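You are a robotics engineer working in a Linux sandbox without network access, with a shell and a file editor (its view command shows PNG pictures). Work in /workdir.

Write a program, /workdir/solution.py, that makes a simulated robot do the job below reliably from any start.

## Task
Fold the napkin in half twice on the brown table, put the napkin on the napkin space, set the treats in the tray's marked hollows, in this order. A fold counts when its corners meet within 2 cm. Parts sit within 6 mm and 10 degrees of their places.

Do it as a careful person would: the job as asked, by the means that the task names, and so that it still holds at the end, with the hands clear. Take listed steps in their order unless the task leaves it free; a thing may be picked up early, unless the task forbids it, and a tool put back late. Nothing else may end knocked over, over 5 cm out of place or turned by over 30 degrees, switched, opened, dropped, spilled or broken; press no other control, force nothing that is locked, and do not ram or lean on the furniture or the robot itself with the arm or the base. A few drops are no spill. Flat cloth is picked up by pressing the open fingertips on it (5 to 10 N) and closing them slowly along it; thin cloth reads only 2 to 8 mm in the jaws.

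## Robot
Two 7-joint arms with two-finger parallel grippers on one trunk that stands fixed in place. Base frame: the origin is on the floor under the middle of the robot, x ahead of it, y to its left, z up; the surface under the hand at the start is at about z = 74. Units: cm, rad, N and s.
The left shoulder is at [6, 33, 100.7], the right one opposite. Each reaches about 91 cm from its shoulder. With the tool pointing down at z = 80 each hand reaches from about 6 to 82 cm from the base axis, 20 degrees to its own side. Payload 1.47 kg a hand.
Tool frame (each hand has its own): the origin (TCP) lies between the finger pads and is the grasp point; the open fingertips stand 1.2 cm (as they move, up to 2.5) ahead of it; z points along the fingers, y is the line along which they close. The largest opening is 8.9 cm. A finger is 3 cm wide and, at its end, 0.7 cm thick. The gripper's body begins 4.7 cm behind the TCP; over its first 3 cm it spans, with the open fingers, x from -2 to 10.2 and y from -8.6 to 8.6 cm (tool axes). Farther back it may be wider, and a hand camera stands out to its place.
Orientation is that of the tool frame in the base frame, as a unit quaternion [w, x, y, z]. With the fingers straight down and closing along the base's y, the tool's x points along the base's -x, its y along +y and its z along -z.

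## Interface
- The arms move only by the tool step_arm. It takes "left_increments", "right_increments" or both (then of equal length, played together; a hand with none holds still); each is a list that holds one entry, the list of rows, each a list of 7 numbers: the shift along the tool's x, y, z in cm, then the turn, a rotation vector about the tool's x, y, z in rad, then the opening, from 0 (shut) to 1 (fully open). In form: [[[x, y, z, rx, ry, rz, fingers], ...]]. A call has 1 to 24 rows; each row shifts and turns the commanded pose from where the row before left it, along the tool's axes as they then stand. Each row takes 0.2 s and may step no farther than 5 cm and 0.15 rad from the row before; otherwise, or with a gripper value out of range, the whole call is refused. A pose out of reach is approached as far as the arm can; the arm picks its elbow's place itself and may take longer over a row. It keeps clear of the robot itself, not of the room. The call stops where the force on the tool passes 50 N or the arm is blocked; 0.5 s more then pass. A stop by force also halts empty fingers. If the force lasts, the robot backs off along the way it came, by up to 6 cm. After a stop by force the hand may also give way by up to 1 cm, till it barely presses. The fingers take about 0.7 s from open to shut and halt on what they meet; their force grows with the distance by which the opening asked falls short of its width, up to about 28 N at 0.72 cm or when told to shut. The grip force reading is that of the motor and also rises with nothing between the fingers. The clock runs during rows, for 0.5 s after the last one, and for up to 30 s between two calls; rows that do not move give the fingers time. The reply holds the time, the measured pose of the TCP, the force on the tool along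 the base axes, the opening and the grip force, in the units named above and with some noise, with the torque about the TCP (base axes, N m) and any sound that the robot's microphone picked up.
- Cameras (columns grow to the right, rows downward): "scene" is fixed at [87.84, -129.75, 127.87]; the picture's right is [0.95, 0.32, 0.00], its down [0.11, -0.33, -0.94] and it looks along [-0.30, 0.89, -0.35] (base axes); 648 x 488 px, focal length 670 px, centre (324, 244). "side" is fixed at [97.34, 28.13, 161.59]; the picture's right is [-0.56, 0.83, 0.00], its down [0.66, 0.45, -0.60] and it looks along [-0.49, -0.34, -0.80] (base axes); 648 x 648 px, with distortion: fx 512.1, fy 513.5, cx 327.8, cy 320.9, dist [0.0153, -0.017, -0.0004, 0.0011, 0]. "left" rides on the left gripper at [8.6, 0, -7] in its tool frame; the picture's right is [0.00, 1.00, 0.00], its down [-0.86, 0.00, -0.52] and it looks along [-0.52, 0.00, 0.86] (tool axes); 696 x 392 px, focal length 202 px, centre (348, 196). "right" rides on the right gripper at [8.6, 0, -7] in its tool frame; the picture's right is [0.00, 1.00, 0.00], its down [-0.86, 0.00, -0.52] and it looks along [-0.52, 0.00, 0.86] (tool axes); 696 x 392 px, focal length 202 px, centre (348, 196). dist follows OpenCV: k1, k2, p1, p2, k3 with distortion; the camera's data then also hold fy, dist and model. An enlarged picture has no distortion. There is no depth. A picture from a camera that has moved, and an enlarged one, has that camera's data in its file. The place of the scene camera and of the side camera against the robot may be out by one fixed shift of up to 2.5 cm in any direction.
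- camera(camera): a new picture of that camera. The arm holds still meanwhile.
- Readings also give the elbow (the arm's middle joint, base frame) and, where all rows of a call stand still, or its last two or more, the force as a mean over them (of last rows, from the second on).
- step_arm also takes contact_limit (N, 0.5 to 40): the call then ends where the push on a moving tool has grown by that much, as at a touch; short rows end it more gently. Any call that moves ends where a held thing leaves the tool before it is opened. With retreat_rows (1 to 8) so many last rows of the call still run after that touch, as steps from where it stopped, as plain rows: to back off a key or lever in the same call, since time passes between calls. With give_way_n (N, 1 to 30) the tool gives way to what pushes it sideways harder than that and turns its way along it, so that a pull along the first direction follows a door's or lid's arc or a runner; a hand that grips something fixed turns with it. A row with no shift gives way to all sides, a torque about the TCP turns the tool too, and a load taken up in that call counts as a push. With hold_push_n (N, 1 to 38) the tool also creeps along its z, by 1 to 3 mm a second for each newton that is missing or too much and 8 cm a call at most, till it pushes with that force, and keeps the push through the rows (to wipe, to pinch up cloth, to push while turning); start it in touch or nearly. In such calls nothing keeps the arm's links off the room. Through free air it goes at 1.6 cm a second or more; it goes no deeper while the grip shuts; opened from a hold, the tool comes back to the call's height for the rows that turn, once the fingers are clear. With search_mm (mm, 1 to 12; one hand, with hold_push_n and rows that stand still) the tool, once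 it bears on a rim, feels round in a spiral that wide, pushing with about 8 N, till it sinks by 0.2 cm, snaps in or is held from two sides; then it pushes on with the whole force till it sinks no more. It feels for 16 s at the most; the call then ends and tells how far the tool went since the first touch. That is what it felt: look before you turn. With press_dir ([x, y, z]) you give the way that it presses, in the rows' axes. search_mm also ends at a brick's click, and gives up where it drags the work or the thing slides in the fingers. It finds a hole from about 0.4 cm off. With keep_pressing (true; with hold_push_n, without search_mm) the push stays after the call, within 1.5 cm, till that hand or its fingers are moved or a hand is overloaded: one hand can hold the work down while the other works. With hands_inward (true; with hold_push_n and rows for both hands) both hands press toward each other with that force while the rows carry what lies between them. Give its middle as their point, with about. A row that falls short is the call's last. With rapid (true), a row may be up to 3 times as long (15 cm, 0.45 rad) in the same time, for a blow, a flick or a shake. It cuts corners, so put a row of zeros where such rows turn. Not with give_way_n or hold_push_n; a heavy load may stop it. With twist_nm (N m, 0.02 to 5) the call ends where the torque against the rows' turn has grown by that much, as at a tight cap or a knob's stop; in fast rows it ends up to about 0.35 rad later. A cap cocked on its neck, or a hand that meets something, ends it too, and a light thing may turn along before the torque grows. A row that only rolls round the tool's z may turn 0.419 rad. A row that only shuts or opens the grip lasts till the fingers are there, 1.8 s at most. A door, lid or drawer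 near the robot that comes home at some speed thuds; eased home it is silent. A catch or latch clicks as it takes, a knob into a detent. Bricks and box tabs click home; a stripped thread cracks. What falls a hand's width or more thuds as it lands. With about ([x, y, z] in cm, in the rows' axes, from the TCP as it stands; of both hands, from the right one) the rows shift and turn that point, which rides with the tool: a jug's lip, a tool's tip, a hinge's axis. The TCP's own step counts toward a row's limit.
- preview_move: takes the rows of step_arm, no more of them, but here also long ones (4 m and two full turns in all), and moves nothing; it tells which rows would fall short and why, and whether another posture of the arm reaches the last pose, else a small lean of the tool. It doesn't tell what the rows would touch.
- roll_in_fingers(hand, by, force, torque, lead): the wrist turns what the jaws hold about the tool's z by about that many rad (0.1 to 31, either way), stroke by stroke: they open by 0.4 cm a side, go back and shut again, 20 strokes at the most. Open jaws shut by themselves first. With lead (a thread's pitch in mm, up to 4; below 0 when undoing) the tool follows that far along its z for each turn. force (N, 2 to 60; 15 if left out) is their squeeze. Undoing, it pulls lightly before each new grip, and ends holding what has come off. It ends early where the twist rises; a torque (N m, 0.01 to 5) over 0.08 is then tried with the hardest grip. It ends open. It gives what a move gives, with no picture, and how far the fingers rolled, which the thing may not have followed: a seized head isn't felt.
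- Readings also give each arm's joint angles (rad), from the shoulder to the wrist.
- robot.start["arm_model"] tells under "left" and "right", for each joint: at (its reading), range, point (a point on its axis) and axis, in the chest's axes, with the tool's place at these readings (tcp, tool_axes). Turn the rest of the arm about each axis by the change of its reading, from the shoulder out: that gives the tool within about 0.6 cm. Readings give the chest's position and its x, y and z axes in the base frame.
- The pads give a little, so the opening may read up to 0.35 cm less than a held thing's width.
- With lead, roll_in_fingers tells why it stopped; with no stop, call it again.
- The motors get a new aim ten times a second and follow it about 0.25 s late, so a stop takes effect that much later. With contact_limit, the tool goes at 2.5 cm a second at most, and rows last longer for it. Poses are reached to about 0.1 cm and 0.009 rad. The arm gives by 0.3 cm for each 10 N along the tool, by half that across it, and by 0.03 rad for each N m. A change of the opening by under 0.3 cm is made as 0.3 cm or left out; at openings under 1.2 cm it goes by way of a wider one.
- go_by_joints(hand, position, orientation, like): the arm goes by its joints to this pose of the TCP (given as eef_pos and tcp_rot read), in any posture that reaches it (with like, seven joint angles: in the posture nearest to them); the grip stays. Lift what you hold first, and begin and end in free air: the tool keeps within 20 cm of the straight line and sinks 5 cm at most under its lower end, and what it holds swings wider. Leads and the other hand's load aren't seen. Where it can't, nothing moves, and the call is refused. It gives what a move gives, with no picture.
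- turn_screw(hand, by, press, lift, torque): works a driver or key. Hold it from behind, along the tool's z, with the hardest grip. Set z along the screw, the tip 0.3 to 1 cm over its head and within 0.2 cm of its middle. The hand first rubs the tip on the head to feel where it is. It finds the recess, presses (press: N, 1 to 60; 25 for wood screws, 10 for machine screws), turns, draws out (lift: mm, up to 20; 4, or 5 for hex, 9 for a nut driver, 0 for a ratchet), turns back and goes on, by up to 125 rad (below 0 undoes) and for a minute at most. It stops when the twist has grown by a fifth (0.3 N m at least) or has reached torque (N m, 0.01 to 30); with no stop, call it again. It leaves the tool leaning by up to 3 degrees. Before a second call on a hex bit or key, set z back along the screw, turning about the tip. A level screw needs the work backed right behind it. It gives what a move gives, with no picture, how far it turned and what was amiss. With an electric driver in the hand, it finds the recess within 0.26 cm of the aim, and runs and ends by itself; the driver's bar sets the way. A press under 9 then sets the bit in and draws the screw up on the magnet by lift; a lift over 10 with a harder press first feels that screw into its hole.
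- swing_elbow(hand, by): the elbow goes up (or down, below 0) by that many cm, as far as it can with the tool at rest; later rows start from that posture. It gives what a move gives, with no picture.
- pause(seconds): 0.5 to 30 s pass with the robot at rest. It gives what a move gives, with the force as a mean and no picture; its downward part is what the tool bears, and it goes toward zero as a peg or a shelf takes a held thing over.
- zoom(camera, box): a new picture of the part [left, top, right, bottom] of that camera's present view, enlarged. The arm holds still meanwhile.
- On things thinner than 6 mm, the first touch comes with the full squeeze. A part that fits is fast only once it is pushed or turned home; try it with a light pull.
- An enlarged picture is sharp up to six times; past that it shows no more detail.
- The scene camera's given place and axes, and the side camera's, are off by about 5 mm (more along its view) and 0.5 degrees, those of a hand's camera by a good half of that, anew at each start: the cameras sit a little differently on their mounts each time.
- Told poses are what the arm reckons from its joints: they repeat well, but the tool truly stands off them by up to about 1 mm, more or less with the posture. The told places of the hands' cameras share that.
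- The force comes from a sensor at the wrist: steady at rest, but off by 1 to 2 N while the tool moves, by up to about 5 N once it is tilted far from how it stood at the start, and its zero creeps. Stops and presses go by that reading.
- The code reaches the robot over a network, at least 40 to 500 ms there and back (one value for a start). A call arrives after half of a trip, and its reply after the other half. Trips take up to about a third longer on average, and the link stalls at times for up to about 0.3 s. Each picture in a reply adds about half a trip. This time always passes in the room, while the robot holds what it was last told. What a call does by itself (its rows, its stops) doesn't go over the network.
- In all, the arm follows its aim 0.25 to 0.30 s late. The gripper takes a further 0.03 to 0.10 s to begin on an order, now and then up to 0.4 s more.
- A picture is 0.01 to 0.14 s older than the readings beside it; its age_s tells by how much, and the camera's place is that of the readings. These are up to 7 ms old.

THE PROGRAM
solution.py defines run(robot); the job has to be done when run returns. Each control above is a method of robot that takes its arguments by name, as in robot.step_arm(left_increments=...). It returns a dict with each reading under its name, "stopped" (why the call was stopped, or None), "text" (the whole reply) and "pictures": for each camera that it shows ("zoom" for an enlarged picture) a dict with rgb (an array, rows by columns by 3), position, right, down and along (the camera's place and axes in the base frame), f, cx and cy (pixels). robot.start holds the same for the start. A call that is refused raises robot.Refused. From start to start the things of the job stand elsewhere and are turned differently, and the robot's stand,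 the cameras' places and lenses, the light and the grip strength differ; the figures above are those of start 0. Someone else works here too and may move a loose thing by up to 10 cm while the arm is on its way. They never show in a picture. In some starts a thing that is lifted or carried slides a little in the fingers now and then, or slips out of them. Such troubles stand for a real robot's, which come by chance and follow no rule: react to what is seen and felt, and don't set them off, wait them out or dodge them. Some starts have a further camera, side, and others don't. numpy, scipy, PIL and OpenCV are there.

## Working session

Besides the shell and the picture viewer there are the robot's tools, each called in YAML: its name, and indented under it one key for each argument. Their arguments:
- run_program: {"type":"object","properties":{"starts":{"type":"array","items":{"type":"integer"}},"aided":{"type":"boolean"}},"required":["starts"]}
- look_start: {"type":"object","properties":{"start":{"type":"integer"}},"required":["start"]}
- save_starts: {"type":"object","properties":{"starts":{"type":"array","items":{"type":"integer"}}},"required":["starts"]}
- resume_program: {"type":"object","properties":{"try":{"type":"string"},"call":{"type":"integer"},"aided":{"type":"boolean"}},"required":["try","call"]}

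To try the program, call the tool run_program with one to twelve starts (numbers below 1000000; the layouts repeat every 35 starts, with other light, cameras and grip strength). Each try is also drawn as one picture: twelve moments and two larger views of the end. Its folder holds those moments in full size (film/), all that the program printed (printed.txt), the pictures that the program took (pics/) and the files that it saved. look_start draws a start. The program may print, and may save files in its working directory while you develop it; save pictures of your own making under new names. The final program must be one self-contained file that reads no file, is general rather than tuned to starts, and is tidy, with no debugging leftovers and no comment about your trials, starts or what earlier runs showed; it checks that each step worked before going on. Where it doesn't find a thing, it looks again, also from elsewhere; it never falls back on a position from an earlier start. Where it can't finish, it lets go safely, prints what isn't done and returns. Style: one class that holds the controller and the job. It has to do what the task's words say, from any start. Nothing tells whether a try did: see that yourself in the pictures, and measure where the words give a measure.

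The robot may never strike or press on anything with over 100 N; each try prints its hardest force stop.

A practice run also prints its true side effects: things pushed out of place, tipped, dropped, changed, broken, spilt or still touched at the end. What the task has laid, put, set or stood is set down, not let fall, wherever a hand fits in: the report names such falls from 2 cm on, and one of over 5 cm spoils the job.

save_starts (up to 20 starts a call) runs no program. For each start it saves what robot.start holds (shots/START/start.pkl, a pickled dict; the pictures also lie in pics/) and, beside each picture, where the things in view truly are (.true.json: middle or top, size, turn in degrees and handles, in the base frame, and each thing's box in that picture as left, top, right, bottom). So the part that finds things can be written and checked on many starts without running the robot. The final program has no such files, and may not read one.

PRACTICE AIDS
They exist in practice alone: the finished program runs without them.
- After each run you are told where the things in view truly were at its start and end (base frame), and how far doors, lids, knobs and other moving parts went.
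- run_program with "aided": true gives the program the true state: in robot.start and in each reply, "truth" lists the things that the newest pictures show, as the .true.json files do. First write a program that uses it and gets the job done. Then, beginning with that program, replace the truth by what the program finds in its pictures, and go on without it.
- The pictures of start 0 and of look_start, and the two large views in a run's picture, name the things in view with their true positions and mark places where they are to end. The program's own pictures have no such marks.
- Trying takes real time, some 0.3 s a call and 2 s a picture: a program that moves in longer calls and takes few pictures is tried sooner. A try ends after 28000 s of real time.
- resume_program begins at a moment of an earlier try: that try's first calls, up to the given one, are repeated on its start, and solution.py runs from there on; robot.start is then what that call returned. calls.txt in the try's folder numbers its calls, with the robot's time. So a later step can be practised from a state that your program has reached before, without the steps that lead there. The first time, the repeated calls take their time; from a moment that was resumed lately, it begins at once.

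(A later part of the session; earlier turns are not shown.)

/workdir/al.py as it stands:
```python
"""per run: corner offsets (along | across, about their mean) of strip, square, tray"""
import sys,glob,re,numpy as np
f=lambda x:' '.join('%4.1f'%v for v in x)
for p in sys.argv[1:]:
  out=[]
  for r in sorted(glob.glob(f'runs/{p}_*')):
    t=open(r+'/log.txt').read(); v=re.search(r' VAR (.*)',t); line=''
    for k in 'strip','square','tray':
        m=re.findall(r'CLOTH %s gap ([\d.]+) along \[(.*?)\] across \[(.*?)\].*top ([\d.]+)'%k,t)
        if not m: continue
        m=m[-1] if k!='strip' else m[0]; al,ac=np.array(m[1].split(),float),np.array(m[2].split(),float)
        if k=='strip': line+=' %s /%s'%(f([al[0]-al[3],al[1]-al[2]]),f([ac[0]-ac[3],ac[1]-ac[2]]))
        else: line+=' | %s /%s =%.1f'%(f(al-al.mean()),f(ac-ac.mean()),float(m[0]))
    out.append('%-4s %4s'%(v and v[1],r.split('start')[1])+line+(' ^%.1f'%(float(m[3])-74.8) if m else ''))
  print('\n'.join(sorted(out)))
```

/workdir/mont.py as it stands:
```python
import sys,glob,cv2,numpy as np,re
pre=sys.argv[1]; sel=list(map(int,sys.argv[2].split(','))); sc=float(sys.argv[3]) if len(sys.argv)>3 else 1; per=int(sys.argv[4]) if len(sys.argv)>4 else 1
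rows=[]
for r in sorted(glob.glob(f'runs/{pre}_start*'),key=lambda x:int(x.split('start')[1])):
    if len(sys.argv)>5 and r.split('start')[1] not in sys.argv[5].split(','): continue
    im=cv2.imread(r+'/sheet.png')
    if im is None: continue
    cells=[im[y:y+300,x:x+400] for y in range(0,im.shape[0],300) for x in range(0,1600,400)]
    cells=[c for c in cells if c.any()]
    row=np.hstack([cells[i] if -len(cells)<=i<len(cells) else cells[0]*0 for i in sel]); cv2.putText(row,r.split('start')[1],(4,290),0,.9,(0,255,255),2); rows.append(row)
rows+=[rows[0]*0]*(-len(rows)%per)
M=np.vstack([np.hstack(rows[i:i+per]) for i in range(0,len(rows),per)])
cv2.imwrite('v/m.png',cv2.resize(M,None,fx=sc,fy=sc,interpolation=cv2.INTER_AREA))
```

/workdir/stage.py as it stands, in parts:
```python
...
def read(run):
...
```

run_program:
  starts: [1960,1963,1965,1967,1982,1988,1995,1998,2000,2002,2017,2023]
  aided: true

```text
start 1960: the program ran to its end; ended at 120 s after 48 calls; force stops 0; side effects: none; picture: runs/060_start1960/film.png
truly, at the start (base frame, cm): napkin middle [50.6, 17.4, 74.2], its own corners [[34.8, 33.2, 74.0], [34.2, 2.1, 74.0], [66.2, 1.1, 74.1], [66.8, 33.1, 74.0]], 100% lying open; brown table top [66.0, -5.0, 74.0], turned -90.0 degrees; napkin space top [47.1, -22.0, 74.8], turned -94.0 degrees; wooden treat tray middle [46.5, -31.1, 74.9], turned -94.0 degrees; small milk bottle middle [65.7, -58.3, 79.2], turned 145.0 degrees; mince pie middle [78.3, -30.0, 75.4], turned -69.0 degrees; small orange middle [68.8, -30.3, 76.2], turned 134.0 degrees; small apple middle [78.0, -13.7, 76.4], turned -91.0 degrees; carrot middle [64.8, -11.9, 75.1], turned 25.0 degrees
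truly, at the end (base frame, cm): napkin middle [47.0, -21.9, 75.2], its own corners [[54.8, -14.7, 74.8], [53.8, -15.0, 74.8], [54.7, -15.4, 74.8], [54.6, -14.9, 75.3]], 23% lying open; brown table top [66.0, -5.0, 74.0], turned -90.0 degrees; napkin space top [47.1, -22.0, 74.8], turned -94.0 degrees; wooden treat tray middle [46.5, -31.1, 74.9], turned -94.0 degrees; small milk bottle middle [65.7, -58.3, 79.2], turned 145.0 degrees; mince pie middle [78.3, -30.0, 75.4], turned -69.0 degrees; small orange middle [68.8, -30.3, 76.2], turned 134.0 degrees; small apple middle [78.0, -13.7, 76.4], turned -91.0 degrees; carrot middle [64.8, -11.9, 75.1], turned 25.0 degrees
l38 strip 0.2 square 1.4 square 1.4 tray 1.0 real 435

start 1963: the program ran to its end; ended at 128 s after 63 calls; force stops 0; side effects: none; picture: runs/060_start1963/film.png
truly, at the start (base frame, cm): napkin middle [44.7, 30.1, 74.2], its own corners [[27.3, 44.2, 74.0], [30.0, 13.2, 74.0], [61.9, 15.6, 74.1], [59.2, 47.4, 74.0]], 100% lying open; brown table top [61.0, 5.0, 74.0], turned -90.0 degrees; napkin space top [42.1, -15.2, 74.8], turned -92.0 degrees; wooden treat tray middle [41.8, -24.3, 74.9], turned -92.0 degrees; small milk bottle middle [68.8, -18.4, 79.2], turned 52.0 degrees; mince pie middle [59.8, -11.5, 75.4], turned -129.0 degrees; small orange middle [69.5, -33.1, 76.2], turned 64.0 degrees; small apple middle [73.4, 6.1, 76.4], turned -31.0 degrees; carrot middle [64.9, 1.6, 75.1], turned 8.0 degrees
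truly, at the end (base frame, cm): napkin middle [41.9, -14.8, 75.4], its own corners [[51.1, -8.6, 74.8], [48.7, -7.2, 75.0], [47.1, -8.3, 74.8], [48.9, -8.2, 75.2]], 22% lying open; brown table top [61.0, 5.0, 74.0], turned -90.0 degrees; napkin space top [42.1, -15.2, 74.8], turned -92.0 degrees; wooden treat tray middle [41.8, -24.3, 74.9], turned -92.0 degrees; small milk bottle middle [68.8, -18.4, 79.2], turned 52.0 degrees; mince pie middle [59.8, -11.5, 75.4], turned -129.0 degrees; small orange middle [69.5, -33.1, 76.2], turned 64.0 degrees; small apple middle [73.4, 6.1, 76.4], turned -31.0 degrees; carrot middle [64.9, 1.6, 75.1], turned 8.0 degrees
l38 open 42.8 strip 2.3 square 4.8 square 4.8 tray 4.0 real 522

start 1965: the program ran to its end; ended at 133 s after 48 calls; force stops 0; side effects: none; picture: runs/060_start1965/film.png
truly, at the start (base frame, cm): napkin middle [58.3, 21.1, 74.2], its own corners [[47.5, 40.7, 74.0], [38.4, 11.0, 74.0], [68.8, 1.2, 74.1], [78.2, 31.7, 74.0]], 100% lying open; brown table top [71.0, -5.0, 74.0], turned -90.0 degrees; napkin space top [52.2, -12.8, 74.8], turned -90.0 degrees; wooden treat tray middle [52.3, -22.0, 74.9], turned -90.0 degrees; small milk bottle middle [65.3, -48.9, 79.2], turned -101.0 degrees; mince pie middle [85.8, -33.3, 75.4], turned -131.0 degrees; small orange middle [77.8, -23.9, 76.2], turned -39.0 degrees; small apple middle [67.7, -60.7, 76.4], turned 44.0 degrees; carrot middle [68.9, -15.4, 75.1], turned -10.0 degrees
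truly, at the end (base frame, cm): napkin middle [52.7, -12.1, 75.5], its own corners [[60.2, -4.9, 74.8], [59.2, -5.5, 74.9], [59.5, -5.4, 74.8], [59.9, -4.7, 74.8]], 22% lying open; brown table top [71.0, -5.0, 74.0], turned -90.0 degrees; napkin space top [52.2, -12.8, 74.8], turned -90.0 degrees; wooden treat tray middle [52.3, -22.0, 74.9], turned -90.0 degrees; small milk bottle middle [65.3, -48.9, 79.2], turned -101.0 degrees; mince pie middle [85.8, -33.3, 75.4], turned -131.0 degrees; small orange middle [77.8, -23.9, 76.2], turned -39.0 degrees; small apple middle [67.7, -60.7, 76.4], turned 44.0 degrees; carrot middle [68.9, -15.4, 75.1], turned -10.0 degrees
l38 strip 0.5 square 0.8 square 0.8 tray 1.2 real 453

start 1967: the program ran to its end; ended at 111 s after 50 calls; force stops 0; side effects: none; picture: runs/060_start1967/film.png
truly, at the start (base frame, cm): napkin middle [56.4, 20.9, 74.2], its own corners [[35.8, 29.6, 74.0], [47.0, 0.6, 74.0], [77.0, 11.8, 74.1], [65.4, 41.6, 74.0]], 100% lying open; brown table top [66.0, -5.0, 74.0], turned -90.0 degrees; napkin space top [44.4, -21.4, 74.8], turned -87.0 degrees; wooden treat tray middle [44.8, -30.5, 74.9], turned -87.0 degrees; small milk bottle middle [65.6, -55.0, 79.2], turned 137.0 degrees; mince pie middle [64.4, -28.0, 75.4], turned -146.0 degrees; small orange middle [66.1, -45.3, 76.2], turned 88.0 degrees; small apple middle [81.1, -13.1, 76.4], turned 45.0 degrees; carrot middle [69.7, -16.3, 75.1], turned -17.0 degrees
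truly, at the end (base frame, cm): napkin middle [44.3, -21.1, 75.4], its own corners [[51.2, -13.6, 74.8], [51.1, -14.2, 75.0], [50.9, -14.1, 74.8], [51.5, -14.5, 75.5]], 21% lying open; brown table top [66.0, -5.0, 74.0], turned -90.0 degrees; napkin space top [44.4, -21.4, 74.8], turned -87.0 degrees; wooden treat tray middle [44.8, -30.5, 74.9], turned -87.0 degrees; small milk bottle middle [65.6, -55.0, 79.2], turned 137.0 degrees; mince pie middle [64.4, -28.0, 75.4], turned -146.0 degrees; small orange middle [66.1, -45.3, 76.2], turned 88.0 degrees; small apple middle [81.1, -13.1, 76.4], turned 45.0 degrees; carrot middle [69.7, -16.3, 75.1], turned -17.0 degrees
l38 strip 0.5 square 0.7 square 0.7 tray 1.2 real 405

start 1982: the program ran to its end; ended at 127 s after 49 calls; force stops 0; side effects: none; picture: runs/060_start1982/film.png
truly, at the start (base frame, cm): napkin middle [52.0, 27.6, 74.2], its own corners [[34.3, 41.3, 74.0], [37.7, 10.4, 74.0], [69.6, 13.5, 74.1], [66.0, 45.2, 74.0]], 100% lying open; brown table top [61.0, 5.0, 74.0], turned -90.0 degrees; napkin space top [41.6, -8.6, 74.8], turned -88.0 degrees; wooden treat tray middle [41.9, -17.8, 74.9], turned -88.0 degrees; small milk bottle middle [55.6, -43.3, 79.2], turned -176.0 degrees; mince pie middle [72.7, 9.1, 75.4], turned -95.0 degrees; small orange middle [59.3, -10.7, 76.2], turned -115.0 degrees; small apple middle [69.3, -31.8, 76.4], turned -48.0 degrees; carrot middle [61.3, 0.8, 75.1], turned -35.0 degrees
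truly, at the end (base frame, cm): napkin middle [41.9, -8.4, 75.3], its own corners [[48.9, -0.9, 74.8], [48.8, -1.4, 74.9], [49.2, -1.3, 74.8], [48.8, -0.9, 75.0]], 22% lying open; brown table top [61.0, 5.0, 74.0], turned -90.0 degrees; napkin space top [41.6, -8.6, 74.8], turned -88.0 degrees; wooden treat tray middle [41.9, -17.8, 74.9], turned -88.0 degrees; small milk bottle middle [55.6, -43.3, 79.2], turned -176.0 degrees; mince pie middle [72.7, 9.1, 75.4], turned -95.0 degrees; small orange middle [59.3, -10.7, 76.2], turned -115.0 degrees; small apple middle [69.3, -31.8, 76.4], turned -48.0 degrees; carrot middle [61.3, 0.8, 75.1], turned -35.0 degrees
l38 strip 0.2 square 0.9 square 0.9 tray 0.6 real 467

start 1988: the program ran to its end; ended at 121 s after 47 calls; force stops 0; side effects: none; picture: runs/060_start1988/film.png
truly, at the start (base frame, cm): napkin middle [57.3, 12.7, 74.2], its own corners [[39.7, 26.6, 74.0], [42.9, -4.4, 74.0], [74.7, -1.6, 74.1], [71.5, 30.2, 74.0]], 100% lying open; brown table top [66.0, -10.0, 74.0], turned -90.0 degrees; napkin space top [45.8, -30.8, 74.8], turned -84.0 degrees; wooden treat tray middle [46.8, -39.9, 74.9], turned -84.0 degrees; small milk bottle middle [77.5, -13.5, 79.2], turned -134.0 degrees; mince pie middle [63.2, -11.4, 75.4], turned -149.0 degrees; small orange middle [68.9, -53.9, 76.2], turned 117.0 degrees; small apple middle [67.6, -25.2, 76.4], turned -160.0 degrees; carrot middle [70.3, -12.4, 75.1], turned -5.0 degrees
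truly, at the end (base frame, cm): napkin middle [45.8, -30.4, 75.4], its own corners [[52.5, -22.3, 74.8], [52.1, -24.8, 75.6], [52.9, -25.0, 75.6], [52.6, -22.4, 74.9]], 22% lying open; brown table top [66.0, -10.0, 74.0], turned -90.0 degrees; napkin space top [45.8, -30.8, 74.8], turned -84.0 degrees; wooden treat tray middle [46.8, -39.9, 74.9], turned -84.0 degrees; small milk bottle middle [77.5, -13.5, 79.2], turned -134.0 degrees; mince pie middle [63.2, -11.4, 75.4], turned -149.0 degrees; small orange middle [68.9, -53.9, 76.2], turned 117.0 degrees; small apple middle [67.6, -25.2, 76.4], turned -160.0 degrees; carrot middle [70.3, -12.4, 75.1], turned -5.0 degrees
l38 strip 0.5 square 0.8 square 0.8 tray 2.7 real 431

start 1995: the program ran to its end; ended at 142 s after 48 calls; force stops 0; side effects: none; picture: runs/060_start1995/film.png
truly, at the start (base frame, cm): napkin middle [50.6, 17.4, 74.2], its own corners [[34.8, 33.2, 74.0], [34.2, 2.1, 74.0], [66.2, 1.1, 74.1], [66.8, 33.1, 74.0]], 100% lying open; brown table top [66.0, -5.0, 74.0], turned -90.0 degrees; napkin space top [47.1, -22.0, 74.8], turned -94.0 degrees; wooden treat tray middle [46.5, -31.1, 74.9], turned -94.0 degrees; small milk bottle middle [65.7, -58.3, 79.2], turned 145.0 degrees; mince pie middle [78.3, -30.0, 75.4], turned -69.0 degrees; small orange middle [68.8, -30.3, 76.2], turned 134.0 degrees; small apple middle [78.0, -13.7, 76.4], turned -91.0 degrees; carrot middle [64.8, -11.9, 75.1], turned 25.0 degrees
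truly, at the end (base frame, cm): napkin middle [47.4, -21.3, 75.3], its own corners [[55.1, -14.0, 74.8], [54.6, -14.7, 74.8], [55.4, -15.3, 74.8], [55.1, -14.3, 74.9]], 23% lying open; brown table top [66.0, -5.0, 74.0], turned -90.0 degrees; napkin space top [47.1, -22.0, 74.8], turned -94.0 degrees; wooden treat tray middle [46.5, -31.1, 74.9], turned -94.0 degrees; small milk bottle middle [65.7, -58.3, 79.2], turned 145.0 degrees; mince pie middle [78.3, -30.0, 75.4], turned -69.0 degrees; small orange middle [68.8, -30.3, 76.2], turned 134.0 degrees; small apple middle [78.0, -13.7, 76.4], turned -91.0 degrees; carrot middle [64.8, -11.9, 75.1], turned 25.0 degrees
l24 strip 0.1 square 0.5 square 0.5 tray 1.3 real 508

start 1998: the program ran to its end; ended at 141 s after 48 calls; force stops 0; side effects: none; picture: runs/060_start1998/film.png
truly, at the start (base frame, cm): napkin middle [44.7, 30.1, 74.2], its own corners [[27.3, 44.2, 74.0], [30.0, 13.2, 74.0], [61.9, 15.6, 74.1], [59.2, 47.4, 74.0]], 100% lying open; brown table top [61.0, 5.0, 74.0], turned -90.0 degrees; napkin space top [42.1, -15.2, 74.8], turned -92.0 degrees; wooden treat tray middle [41.8, -24.3, 74.9], turned -92.0 degrees; small milk bottle middle [68.8, -18.4, 79.2], turned 52.0 degrees; mince pie middle [59.8, -11.5, 75.4], turned -129.0 degrees; small orange middle [69.5, -33.1, 76.2], turned 64.0 degrees; small apple middle [73.4, 6.1, 76.4], turned -31.0 degrees; carrot middle [64.9, 1.6, 75.1], turned 8.0 degrees
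truly, at the end (base frame, cm): napkin middle [42.4, -14.3, 75.3], its own corners [[50.4, -7.5, 74.8], [49.8, -7.3, 74.8], [50.4, -7.9, 74.8], [50.1, -7.9, 75.1]], 22% lying open; brown table top [61.0, 5.0, 74.0], turned -90.0 degrees; napkin space top [42.1, -15.2, 74.8], turned -92.0 degrees; wooden treat tray middle [41.8, -24.3, 74.9], turned -92.0 degrees; small milk bottle middle [68.8, -18.4, 79.2], turned 52.0 degrees; mince pie middle [59.8, -11.5, 75.4], turned -129.0 degrees; small orange middle [69.5, -33.1, 76.2], turned 64.0 degrees; small apple middle [73.4, 6.1, 76.4], turned -31.0 degrees; carrot middle [64.9, 1.6, 75.1], turned 8.0 degrees
l24 strip 0.2 square 0.9 square 0.9 tray 0.8 real 517

start 2000: the program ran to its end; ended at 117 s after 49 calls; force stops 0; side effects: none; picture: runs/060_start2000/film.png
truly, at the start (base frame, cm): napkin middle [58.3, 21.1, 74.2], its own corners [[47.5, 40.7, 74.0], [38.4, 11.0, 74.0], [68.8, 1.2, 74.1], [78.2, 31.7, 74.0]], 100% lying open; brown table top [71.0, -5.0, 74.0], turned -90.0 degrees; napkin space top [52.2, -12.8, 74.8], turned -90.0 degrees; wooden treat tray middle [52.3, -22.0, 74.9], turned -90.0 degrees; small milk bottle middle [65.3, -48.9, 79.2], turned -101.0 degrees; mince pie middle [85.8, -33.3, 75.4], turned -131.0 degrees; small orange middle [77.8, -23.9, 76.2], turned -39.0 degrees; small apple middle [67.7, -60.7, 76.4], turned 44.0 degrees; carrot middle [68.9, -15.4, 75.1], turned -10.0 degrees
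truly, at the end (base frame, cm): napkin middle [52.2, -12.4, 75.2], its own corners [[59.2, -4.6, 74.8], [58.8, -5.2, 74.8], [59.2, -5.6, 74.8], [58.7, -4.6, 74.9]], 22% lying open; brown table top [71.0, -5.0, 74.0], turned -90.0 degrees; napkin space top [52.2, -12.8, 74.8], turned -90.0 degrees; wooden treat tray middle [52.3, -22.0, 74.9], turned -90.0 degrees; small milk bottle middle [65.3, -48.9, 79.2], turned -101.0 degrees; mince pie middle [85.8, -33.3, 75.4], turned -131.0 degrees; small orange middle [77.8, -23.9, 76.2], turned -39.0 degrees; small apple middle [67.7, -60.7, 76.4], turned 44.0 degrees; carrot middle [68.9, -15.4, 75.1], turned -10.0 degrees
l24 strip 0.4 square 0.9 square 0.9 tray 1.1 real 409

start 2002: the program ran to its end; ended at 128 s after 48 calls; force stops 0; side effects: none; picture: runs/060_start2002/film.png
truly, at the start (base frame, cm): napkin middle [56.4, 20.9, 74.2], its own corners [[35.8, 29.6, 74.0], [47.0, 0.6, 74.0], [77.0, 11.8, 74.1], [65.4, 41.6, 74.0]], 100% lying open; brown table top [66.0, -5.0, 74.0], turned -90.0 degrees; napkin space top [44.4, -21.4, 74.8], turned -87.0 degrees; wooden treat tray middle [44.8, -30.5, 74.9], turned -87.0 degrees; small milk bottle middle [65.6, -55.0, 79.2], turned 137.0 degrees; mince pie middle [64.4, -28.0, 75.4], turned -146.0 degrees; small orange middle [66.2, -45.2, 76.2], turned 88.0 degrees; small apple middle [81.1, -13.1, 76.4], turned 45.0 degrees; carrot middle [69.7, -16.3, 75.1], turned -17.0 degrees
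truly, at the end (base frame, cm): napkin middle [44.3, -20.9, 75.4], its own corners [[50.9, -12.9, 74.8], [50.6, -13.2, 74.8], [50.1, -13.4, 74.8], [50.8, -13.1, 75.0]], 21% lying open; brown table top [66.0, -5.0, 74.0], turned -90.0 degrees; napkin space top [44.4, -21.4, 74.8], turned -87.0 degrees; wooden treat tray middle [44.8, -30.5, 74.9], turned -87.0 degrees; small milk bottle middle [65.6, -55.0, 79.2], turned 137.0 degrees; mince pie middle [64.4, -28.0, 75.4], turned -146.0 degrees; small orange middle [66.2, -45.2, 76.2], turned 88.0 degrees; small apple middle [81.1, -13.1, 76.4], turned 45.0 degrees; carrot middle [69.7, -16.3, 75.1], turned -17.0 degrees
l24 strip 0.3 square 0.5 square 0.5 tray 0.9 real 451

start 2017: the program ran to its end; ended at 122 s after 48 calls; force stops 0; side effects: none; picture: runs/060_start2017/film.png
truly, at the start (base frame, cm): napkin middle [52.0, 27.6, 74.2], its own corners [[34.3, 41.3, 74.0], [37.7, 10.4, 74.0], [69.6, 13.5, 74.1], [66.0, 45.2, 74.0]], 100% lying open; brown table top [61.0, 5.0, 74.0], turned -90.0 degrees; napkin space top [41.6, -8.6, 74.8], turned -88.0 degrees; wooden treat tray middle [41.9, -17.8, 74.9], turned -88.0 degrees; small milk bottle middle [55.6, -43.3, 79.2], turned -176.0 degrees; mince pie middle [72.7, 9.1, 75.4], turned -95.0 degrees; small orange middle [59.3, -10.7, 76.2], turned -115.0 degrees; small apple middle [69.3, -31.8, 76.4], turned -48.0 degrees; carrot middle [61.3, 0.8, 75.1], turned -35.0 degrees
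truly, at the end (base frame, cm): napkin middle [41.9, -7.7, 75.5], its own corners [[49.1, -0.1, 74.9], [47.3, -1.4, 75.9], [48.1, -0.3, 74.9], [49.7, -1.2, 75.7]], 22% lying open; brown table top [61.0, 5.0, 74.0], turned -90.0 degrees; napkin space top [41.6, -8.6, 74.8], turned -88.0 degrees; wooden treat tray middle [41.9, -17.8, 74.9], turned -88.0 degrees; small milk bottle middle [55.6, -43.3, 79.2], turned -176.0 degrees; mince pie middle [72.7, 9.1, 75.4], turned -95.0 degrees; small orange middle [59.3, -10.7, 76.2], turned -115.0 degrees; small apple middle [69.3, -31.8, 76.4], turned -48.0 degrees; carrot middle [61.3, 0.8, 75.1], turned -35.0 degrees
l24 strip 0.2 square 1.4 square 1.4 tray 2.4 real 486

start 2023: the program ran to its end; ended at 119 s after 47 calls; force stops 0; side effects: none; picture: runs/060_start2023/film.png
truly, at the start (base frame, cm): napkin middle [57.3, 12.7, 74.2], its own corners [[39.7, 26.6, 74.0], [42.9, -4.4, 74.0], [74.7, -1.6, 74.1], [71.5, 30.2, 74.0]], 100% lying open; brown table top [66.0, -10.0, 74.0], turned -90.0 degrees; napkin space top [45.8, -30.8, 74.8], turned -84.0 degrees; wooden treat tray middle [46.8, -39.9, 74.9], turned -84.0 degrees; small milk bottle middle [77.5, -13.5, 79.2], turned -134.0 degrees; mince pie middle [63.2, -11.4, 75.4], turned -149.0 degrees; small orange middle [68.9, -53.9, 76.2], turned 117.0 degrees; small apple middle [67.6, -25.2, 76.4], turned -160.0 degrees; carrot middle [70.3, -12.4, 75.1], turned -5.0 degrees
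truly, at the end (base frame, cm): napkin middle [46.1, -30.3, 75.3], its own corners [[53.2, -22.3, 74.8], [53.1, -23.4, 75.0], [52.8, -23.2, 74.8], [52.8, -22.4, 75.2]], 22% lying open; brown table top [66.0, -10.0, 74.0], turned -90.0 degrees; napkin space top [45.8, -30.8, 74.8], turned -84.0 degrees; wooden treat tray middle [46.8, -39.9, 74.9], turned -84.0 degrees; small milk bottle middle [77.5, -13.5, 79.2], turned -134.0 degrees; mince pie middle [63.2, -11.4, 75.4], turned -149.0 degrees; small orange middle [68.9, -53.9, 76.2], turned 117.0 degrees; small apple middle [67.6, -25.2, 76.4], turned -160.0 degrees; carrot middle [70.3, -12.4, 75.1], turned -5.0 degrees
l24 strip 0.3 square 0.8 square 0.8 tray 1.1 real 430
```

```bash
cd /workdir; python al.py 060; python reg.py 060 2>/dev/null| head -7; grep -h "scoop\|pinch" runs/060_*/log.txt | tr '\n' ' '; echo; grep -h " plan " runs/060_*/log.txt | awk 'NR%2==0' | cut -c1-60 | head -3; cut -c1-170 runs/060_start1963/log.txt | head -9;  cut -c1-200 runs/060_start1988/log.txt | tail -7; python mont.py 060 3,4,5,-1 0.8 1 1988,2017,1963,1995
```

```text
l24  1995 -0.1  0.1 / 0.1  0.1 | -0.2 -0.0  0.2  0.1 / 0.2 -0.2 -0.2  0.2 =0.6 | -0.6  0.1  0.7 -0.3 / 0.0 -0.4  0.4  0.0 =1.3 ^2.0
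l24  1998 -0.1  0.0 / 0.1  0.1 | -0.1 -0.3  0.2  0.2 / 0.3 -0.4 -0.0  0.2 =0.9 | -0.2 -0.4  0.2  0.2 / 0.2 -0.4  0.2 -0.1 =0.8 ^2.0
l24  2000 -0.1 -0.3 /-0.1  0.3 | -0.4  0.0  0.4  0.0 / 0.2 -0.2  0.2 -0.0 =0.8 | -0.4  0.2  0.6 -0.4 / 0.2 -0.2  0.2 -0.3 =1.1 ^2.0
l24  2002  0.0 -0.1 /-0.1  0.2 | -0.2  0.0  0.3 -0.2 / 0.2  0.1 -0.0 -0.1 =0.5 | -0.2  0.0  0.2  0.0 / 0.4 -0.0 -0.5  0.2 =0.9 ^2.8
l24  2017  0.0  0.1 / 0.0 -0.1 | -0.3 -0.3  0.1  0.6 / 0.2 -0.5 -0.2  0.5 =1.4 | -0.6  0.6 -0.5  0.5 / 0.5 -1.2 -0.5  1.1 =2.4 ^2.4
l24  2023 -0.2 -0.1 /-0.2  0.1 | -0.4  0.3  0.3 -0.1 / 0.1  0.0 -0.2  0.0 =0.8 | -0.5  0.6  0.3 -0.5 / 0.2  0.1 -0.2 -0.2 =1.1 ^2.0
l38  1960 -0.1  0.0 / 0.0  0.2 | -0.2 -0.2  0.5  0.1 / 0.4 -1.0  0.2  0.3 =1.4 | -0.3  0.0  0.4 -0.1 / 0.3 -0.6  0.3  0.1 =1.0 ^1.6
l38  1963  0.9  0.9 / 2.1  0.9 |  0.5 -0.7  0.0  0.2 / 2.1 -0.2 -2.0  0.1 =4.8 |  0.5 -0.9  0.2  0.2 / 2.2 -0.2 -1.8 -0.0 =4.0 ^4.0
l38  1965  0.0 -0.2 /-0.5  0.2 | -0.3  0.2  0.1 -0.1 /-0.0 -0.3  0.1  0.4 =0.8 | -0.2  0.4  0.3 -0.4 / 0.5 -0.5 -0.2  0.2 =1.2 ^2.4
l38  1967  0.0 -0.2 / 0.0  0.3 | -0.4  0.0  0.1  0.3 / 0.0 -0.1 -0.1  0.1 =0.7 | -0.5  0.1  0.0  0.4 / 0.0 -0.1 -0.3  0.3 =1.2 ^2.4
l38  1982  0.0  0.0 /-0.1  0.0 | -0.1 -0.2  0.3 -0.1 / 0.2 -0.4  0.2  0.1 =0.8 | -0.2  0.3  0.3 -0.2 /-0.0 -0.1  0.3 -0.1 =0.6 ^1.8
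l38  1988 -0.3 -0.2 /-0.4  0.1 | -0.4  0.4  0.4 -0.3 /-0.0 -0.1 -0.0  0.2 =0.8 | -1.4  1.1  1.3 -1.1 / 0.1 -0.6  0.2  0.1 =2.8 ^2.0
modes: tang U-L 3-0 2-1 | radial U-L 3-0 2-1
==  11 gaps [0.87 1.32] z [0.01 0.23 0.08 0.33]
square [ 0.05  0.23  0.39 -0.38  0.22 -0.01] [0.33 0.28 0.42 0.17 0.18 0.20]
tray   [-0.19  0.13  0.31 -0.70  0.27 -0.21] [0.66 0.47 0.49 0.52 0.13 0.43]
change [-0.24 -0.10 -0.08 -0.32  0.05 -0.21] [0.48 0.33 0.46 0.44 0.10 0.42]
slope  [1.46 1.20 0.58 1.88 0.59 0.68]
10|26 pinch ((left 0.15) (right 0.15)) 24|76 pinch ((left 0.33) (right 0.20)) 40|106 scoop 0.33 10|24 pinch ((left 0.00) (right 0.16)) 25|46 pinch ((left 0.20) (right 0.16)) 39|83 pinch ((left 0.20) (right 0.20)) 55|114 scoop 0.20 10|42 pinch ((left 0.15) (right 0.15)) 24|88 pinch ((left 0.25) (right 0.20)) 40|118 scoop 0.25 10|27 pinch ((left 0.17) (right 0.17)) 26|66 pinch ((left 0.24) (right 0.20)) 42|96 scoop 0.31 10|32 pinch ((left 0.17) (right 0.17)) 25|73 pinch ((left 0.24) (right 0.20)) 41|110 scoop 0.37 10|26 pinch ((left 0.15) (right 0.15)) 24|70 pinch ((left 0.22) (right 0.22)) 39|104 scoop 0.18 10|36 pinch ((left 0.15) (right 0.15)) 24|89 pinch ((left 0.23) (right 0.23)) 40|126 scoop 0.23 10|37 pinch ((left 0.16) (right 0.16)) 25|89 pinch ((left 0.23) (right 0.21)) 40|124 scoop 0.36 10|24 pinch ((left 0.15) (right 0.15)) 25|71 pinch ((left 0.24) (right 0.20)) 41|102 scoop 0.20 10|33 pinch ((left 0.15) (right 0.15)) 24|83 pinch ((left 0.20) (right 0.24)) 40|114 scoop 0.35 10|35 pinch ((left 0.16) (right 0.16)) 24|75 pinch ((left 0.29) (right 0.26)) 40|107 scoop 0.32 10|26 pinch ((left 0.16) (right 0.16)) 24|72 pinch ((left 0.24) (right 0.20)) 39|104 scoop 0.24 
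15|40 plan 0.26 [ 48.18   7.77 201.35  36.  ] 111
17|32 plan 0.36 [ 47.77  20.96 109.44  34.07] 129
4|10 plan 1.95 [ 56.37  25.01 103.77  10.78] 74
0|0 VAR l38
4|10 plan 0.36 [ 47.77  20.96 109.44  34.07] 129
10|24 pinch ((left 0.00) (right 0.16))
15|29 napkin (32.00 32.00) 0.30 [41.38 35.92 74.  ] 185.02
15|29 mark left None
17|32 CLOTH open gap 42.79 along [ 14.4  14.8 -14.7 -13.1] across [-15.9  16.   15.4 -16.5] z [74.2 74.  74.1 74. ] top 75.60 open 0.92 ctr [ 0.4 -0.   0.2] at [44.6 30.1
17|32 plan 0.36 [ 47.77  20.96 109.44  34.07] 129
25|46 pinch ((left 0.20) (right 0.16))
30|62 CLOTH strip gap 2.30 along [-15.1  16.7  15.8 -16. ] across [10.   8.7  7.8  7.9] z [74.  74.  74.2 74. ] top 75.90 open 0.48 ctr [0.2 1.6 0.3] at [49.06 17.77 74. 
15|42 plan 0.26 [ 46.86   6.34 201.67  37.12] 97
24|70 pinch ((left 0.22) (right 0.22))
33|91 CLOTH square gap 0.83 along [-8.7 -7.9 -7.9 -8.6] across [7.9 7.8 7.9 8.1] z [74.  74.1 74.  74.1] top 75.50 open 0.24 ctr [-1.   0.6  0.4] at [49.83  7.53 74.  ] 201.67
34|91 CLOTH square gap 0.83 along [-8.7 -7.9 -7.9 -8.6] across [7.9 7.8 7.9 8.1] z [74.  74.1 74.  74.1] top 75.50 open 0.24 ctr [-1.   0.6  0.4] at [49.83  7.53 74.  ] 201.67
34|91 transfer ((-1.26 276.00 89.00) (-0.26 276.00 89.00) (46.26 186.00 94.80) (22.50 186.00 94.80) (0.64 366.00 89.00) (1.64 366.00 89.00) (4.06 96.00 89.00) (5.06 96.00 89.00))
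39|104 scoop 0.18
47|120 CLOTH tray gap 2.75 along [-8.4 -5.9 -5.7 -8.2] across [8.2 7.5 8.3 8.2] z [74.8 75.6 75.6 74.9] top 76.80 open 0.22 ctr [-1.   0.6  0.4] at [ 45.26 -31.46  75.  ] 276.00
```

View /workdir/v/m.png

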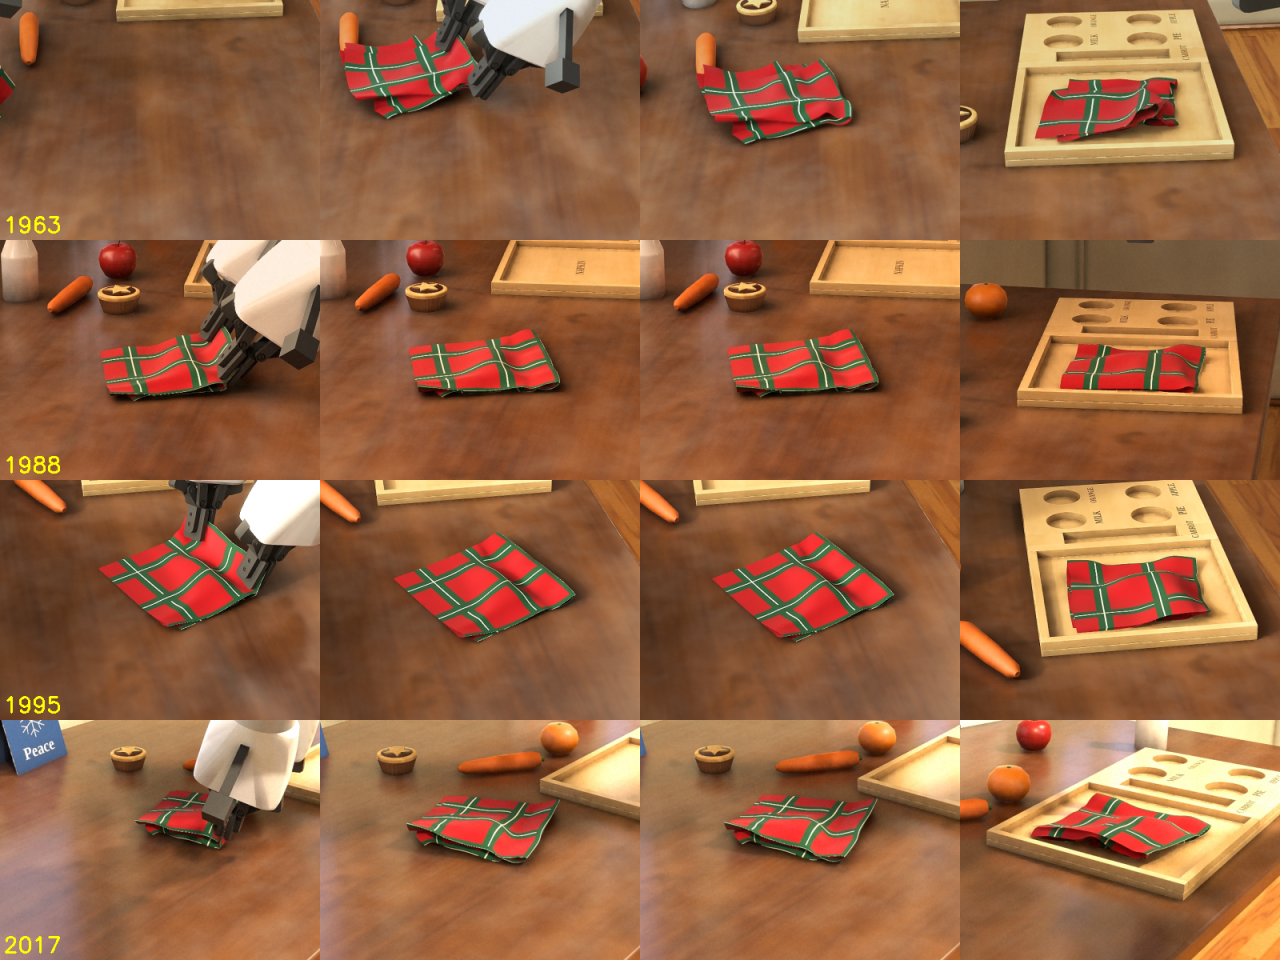

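```bash
cd /workdir
python - <<'E'
import glob,re
n=0;miss=[]
for r in sorted(glob.glob('runs/0[3-6]*_start*/log.txt')):
    pre=int(r[5:8])
    if pre<34 or pre==50: continue
    t=open(r).read()
    m=re.search(r'(\d+)\|(\d+) pinch \(\(left ([\d.]+)\) \(right ([\d.]+)\)\)',t)
    if not m: continue
    n+=1
    if min(float(m[3]),float(m[4]))<.08 or max(float(m[3]),float(m[4]))>.22:
        s=int(r.split('start')[1][:-8]); st=re.findall(r'CLOTH strip gap ([\d.]+)',t)
        print(r[5:-8],'L',s%35,m[0],'STOP' if 'STOPPED' in t[:m.start()] else '',st[:1])
print(n)
E
tail -5 runs/060_start1963/calls.txt | cut -c1-150; sed -n 8,12p runs/060_start1963/calls.txt | cut -c1-300; cat runs/060_start1963/printed.txt | head; ls runs/060_start1963 runs/060_start1963/film
```

```text
056_start1562 L 22 10|34 pinch ((left 0.00) (right 0.16))  ['0.54']
059_start1932 L 7 10|32 pinch ((left 0.15) (right 0.00))  ['3.14']
060_start1963 L 3 10|24 pinch ((left 0.00) (right 0.16))  ['2.30']
220
59 120.8 s zoom
60 125.2 s step_arm
61 125.2 s zoom
62 128.0 s step_arm
63 128.1 s zoom
8 18.6 s step_arm
9 20.1 s step_arm
10 23.9 s step_arm
11 26.0 s step_arm
12 27.2 s step_arm
l38 open 42.8 strip 2.3 square 4.8 square 4.8 tray 4.0 real 522
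runs/060_start1963:
calls.txt
cams.txt
film
film.png
log.txt
pics
printed.txt
rec.pkl
sheet.png
solution.py

runs/060_start1963/film:
00_0s.png
01_14s.png
02_20s.png
03_32s.png
04_42s.png
05_58s.png
06_65s.png
07_79s.png
08_94s.png
09_109s.png
10_117s.png
11_128s.png
```

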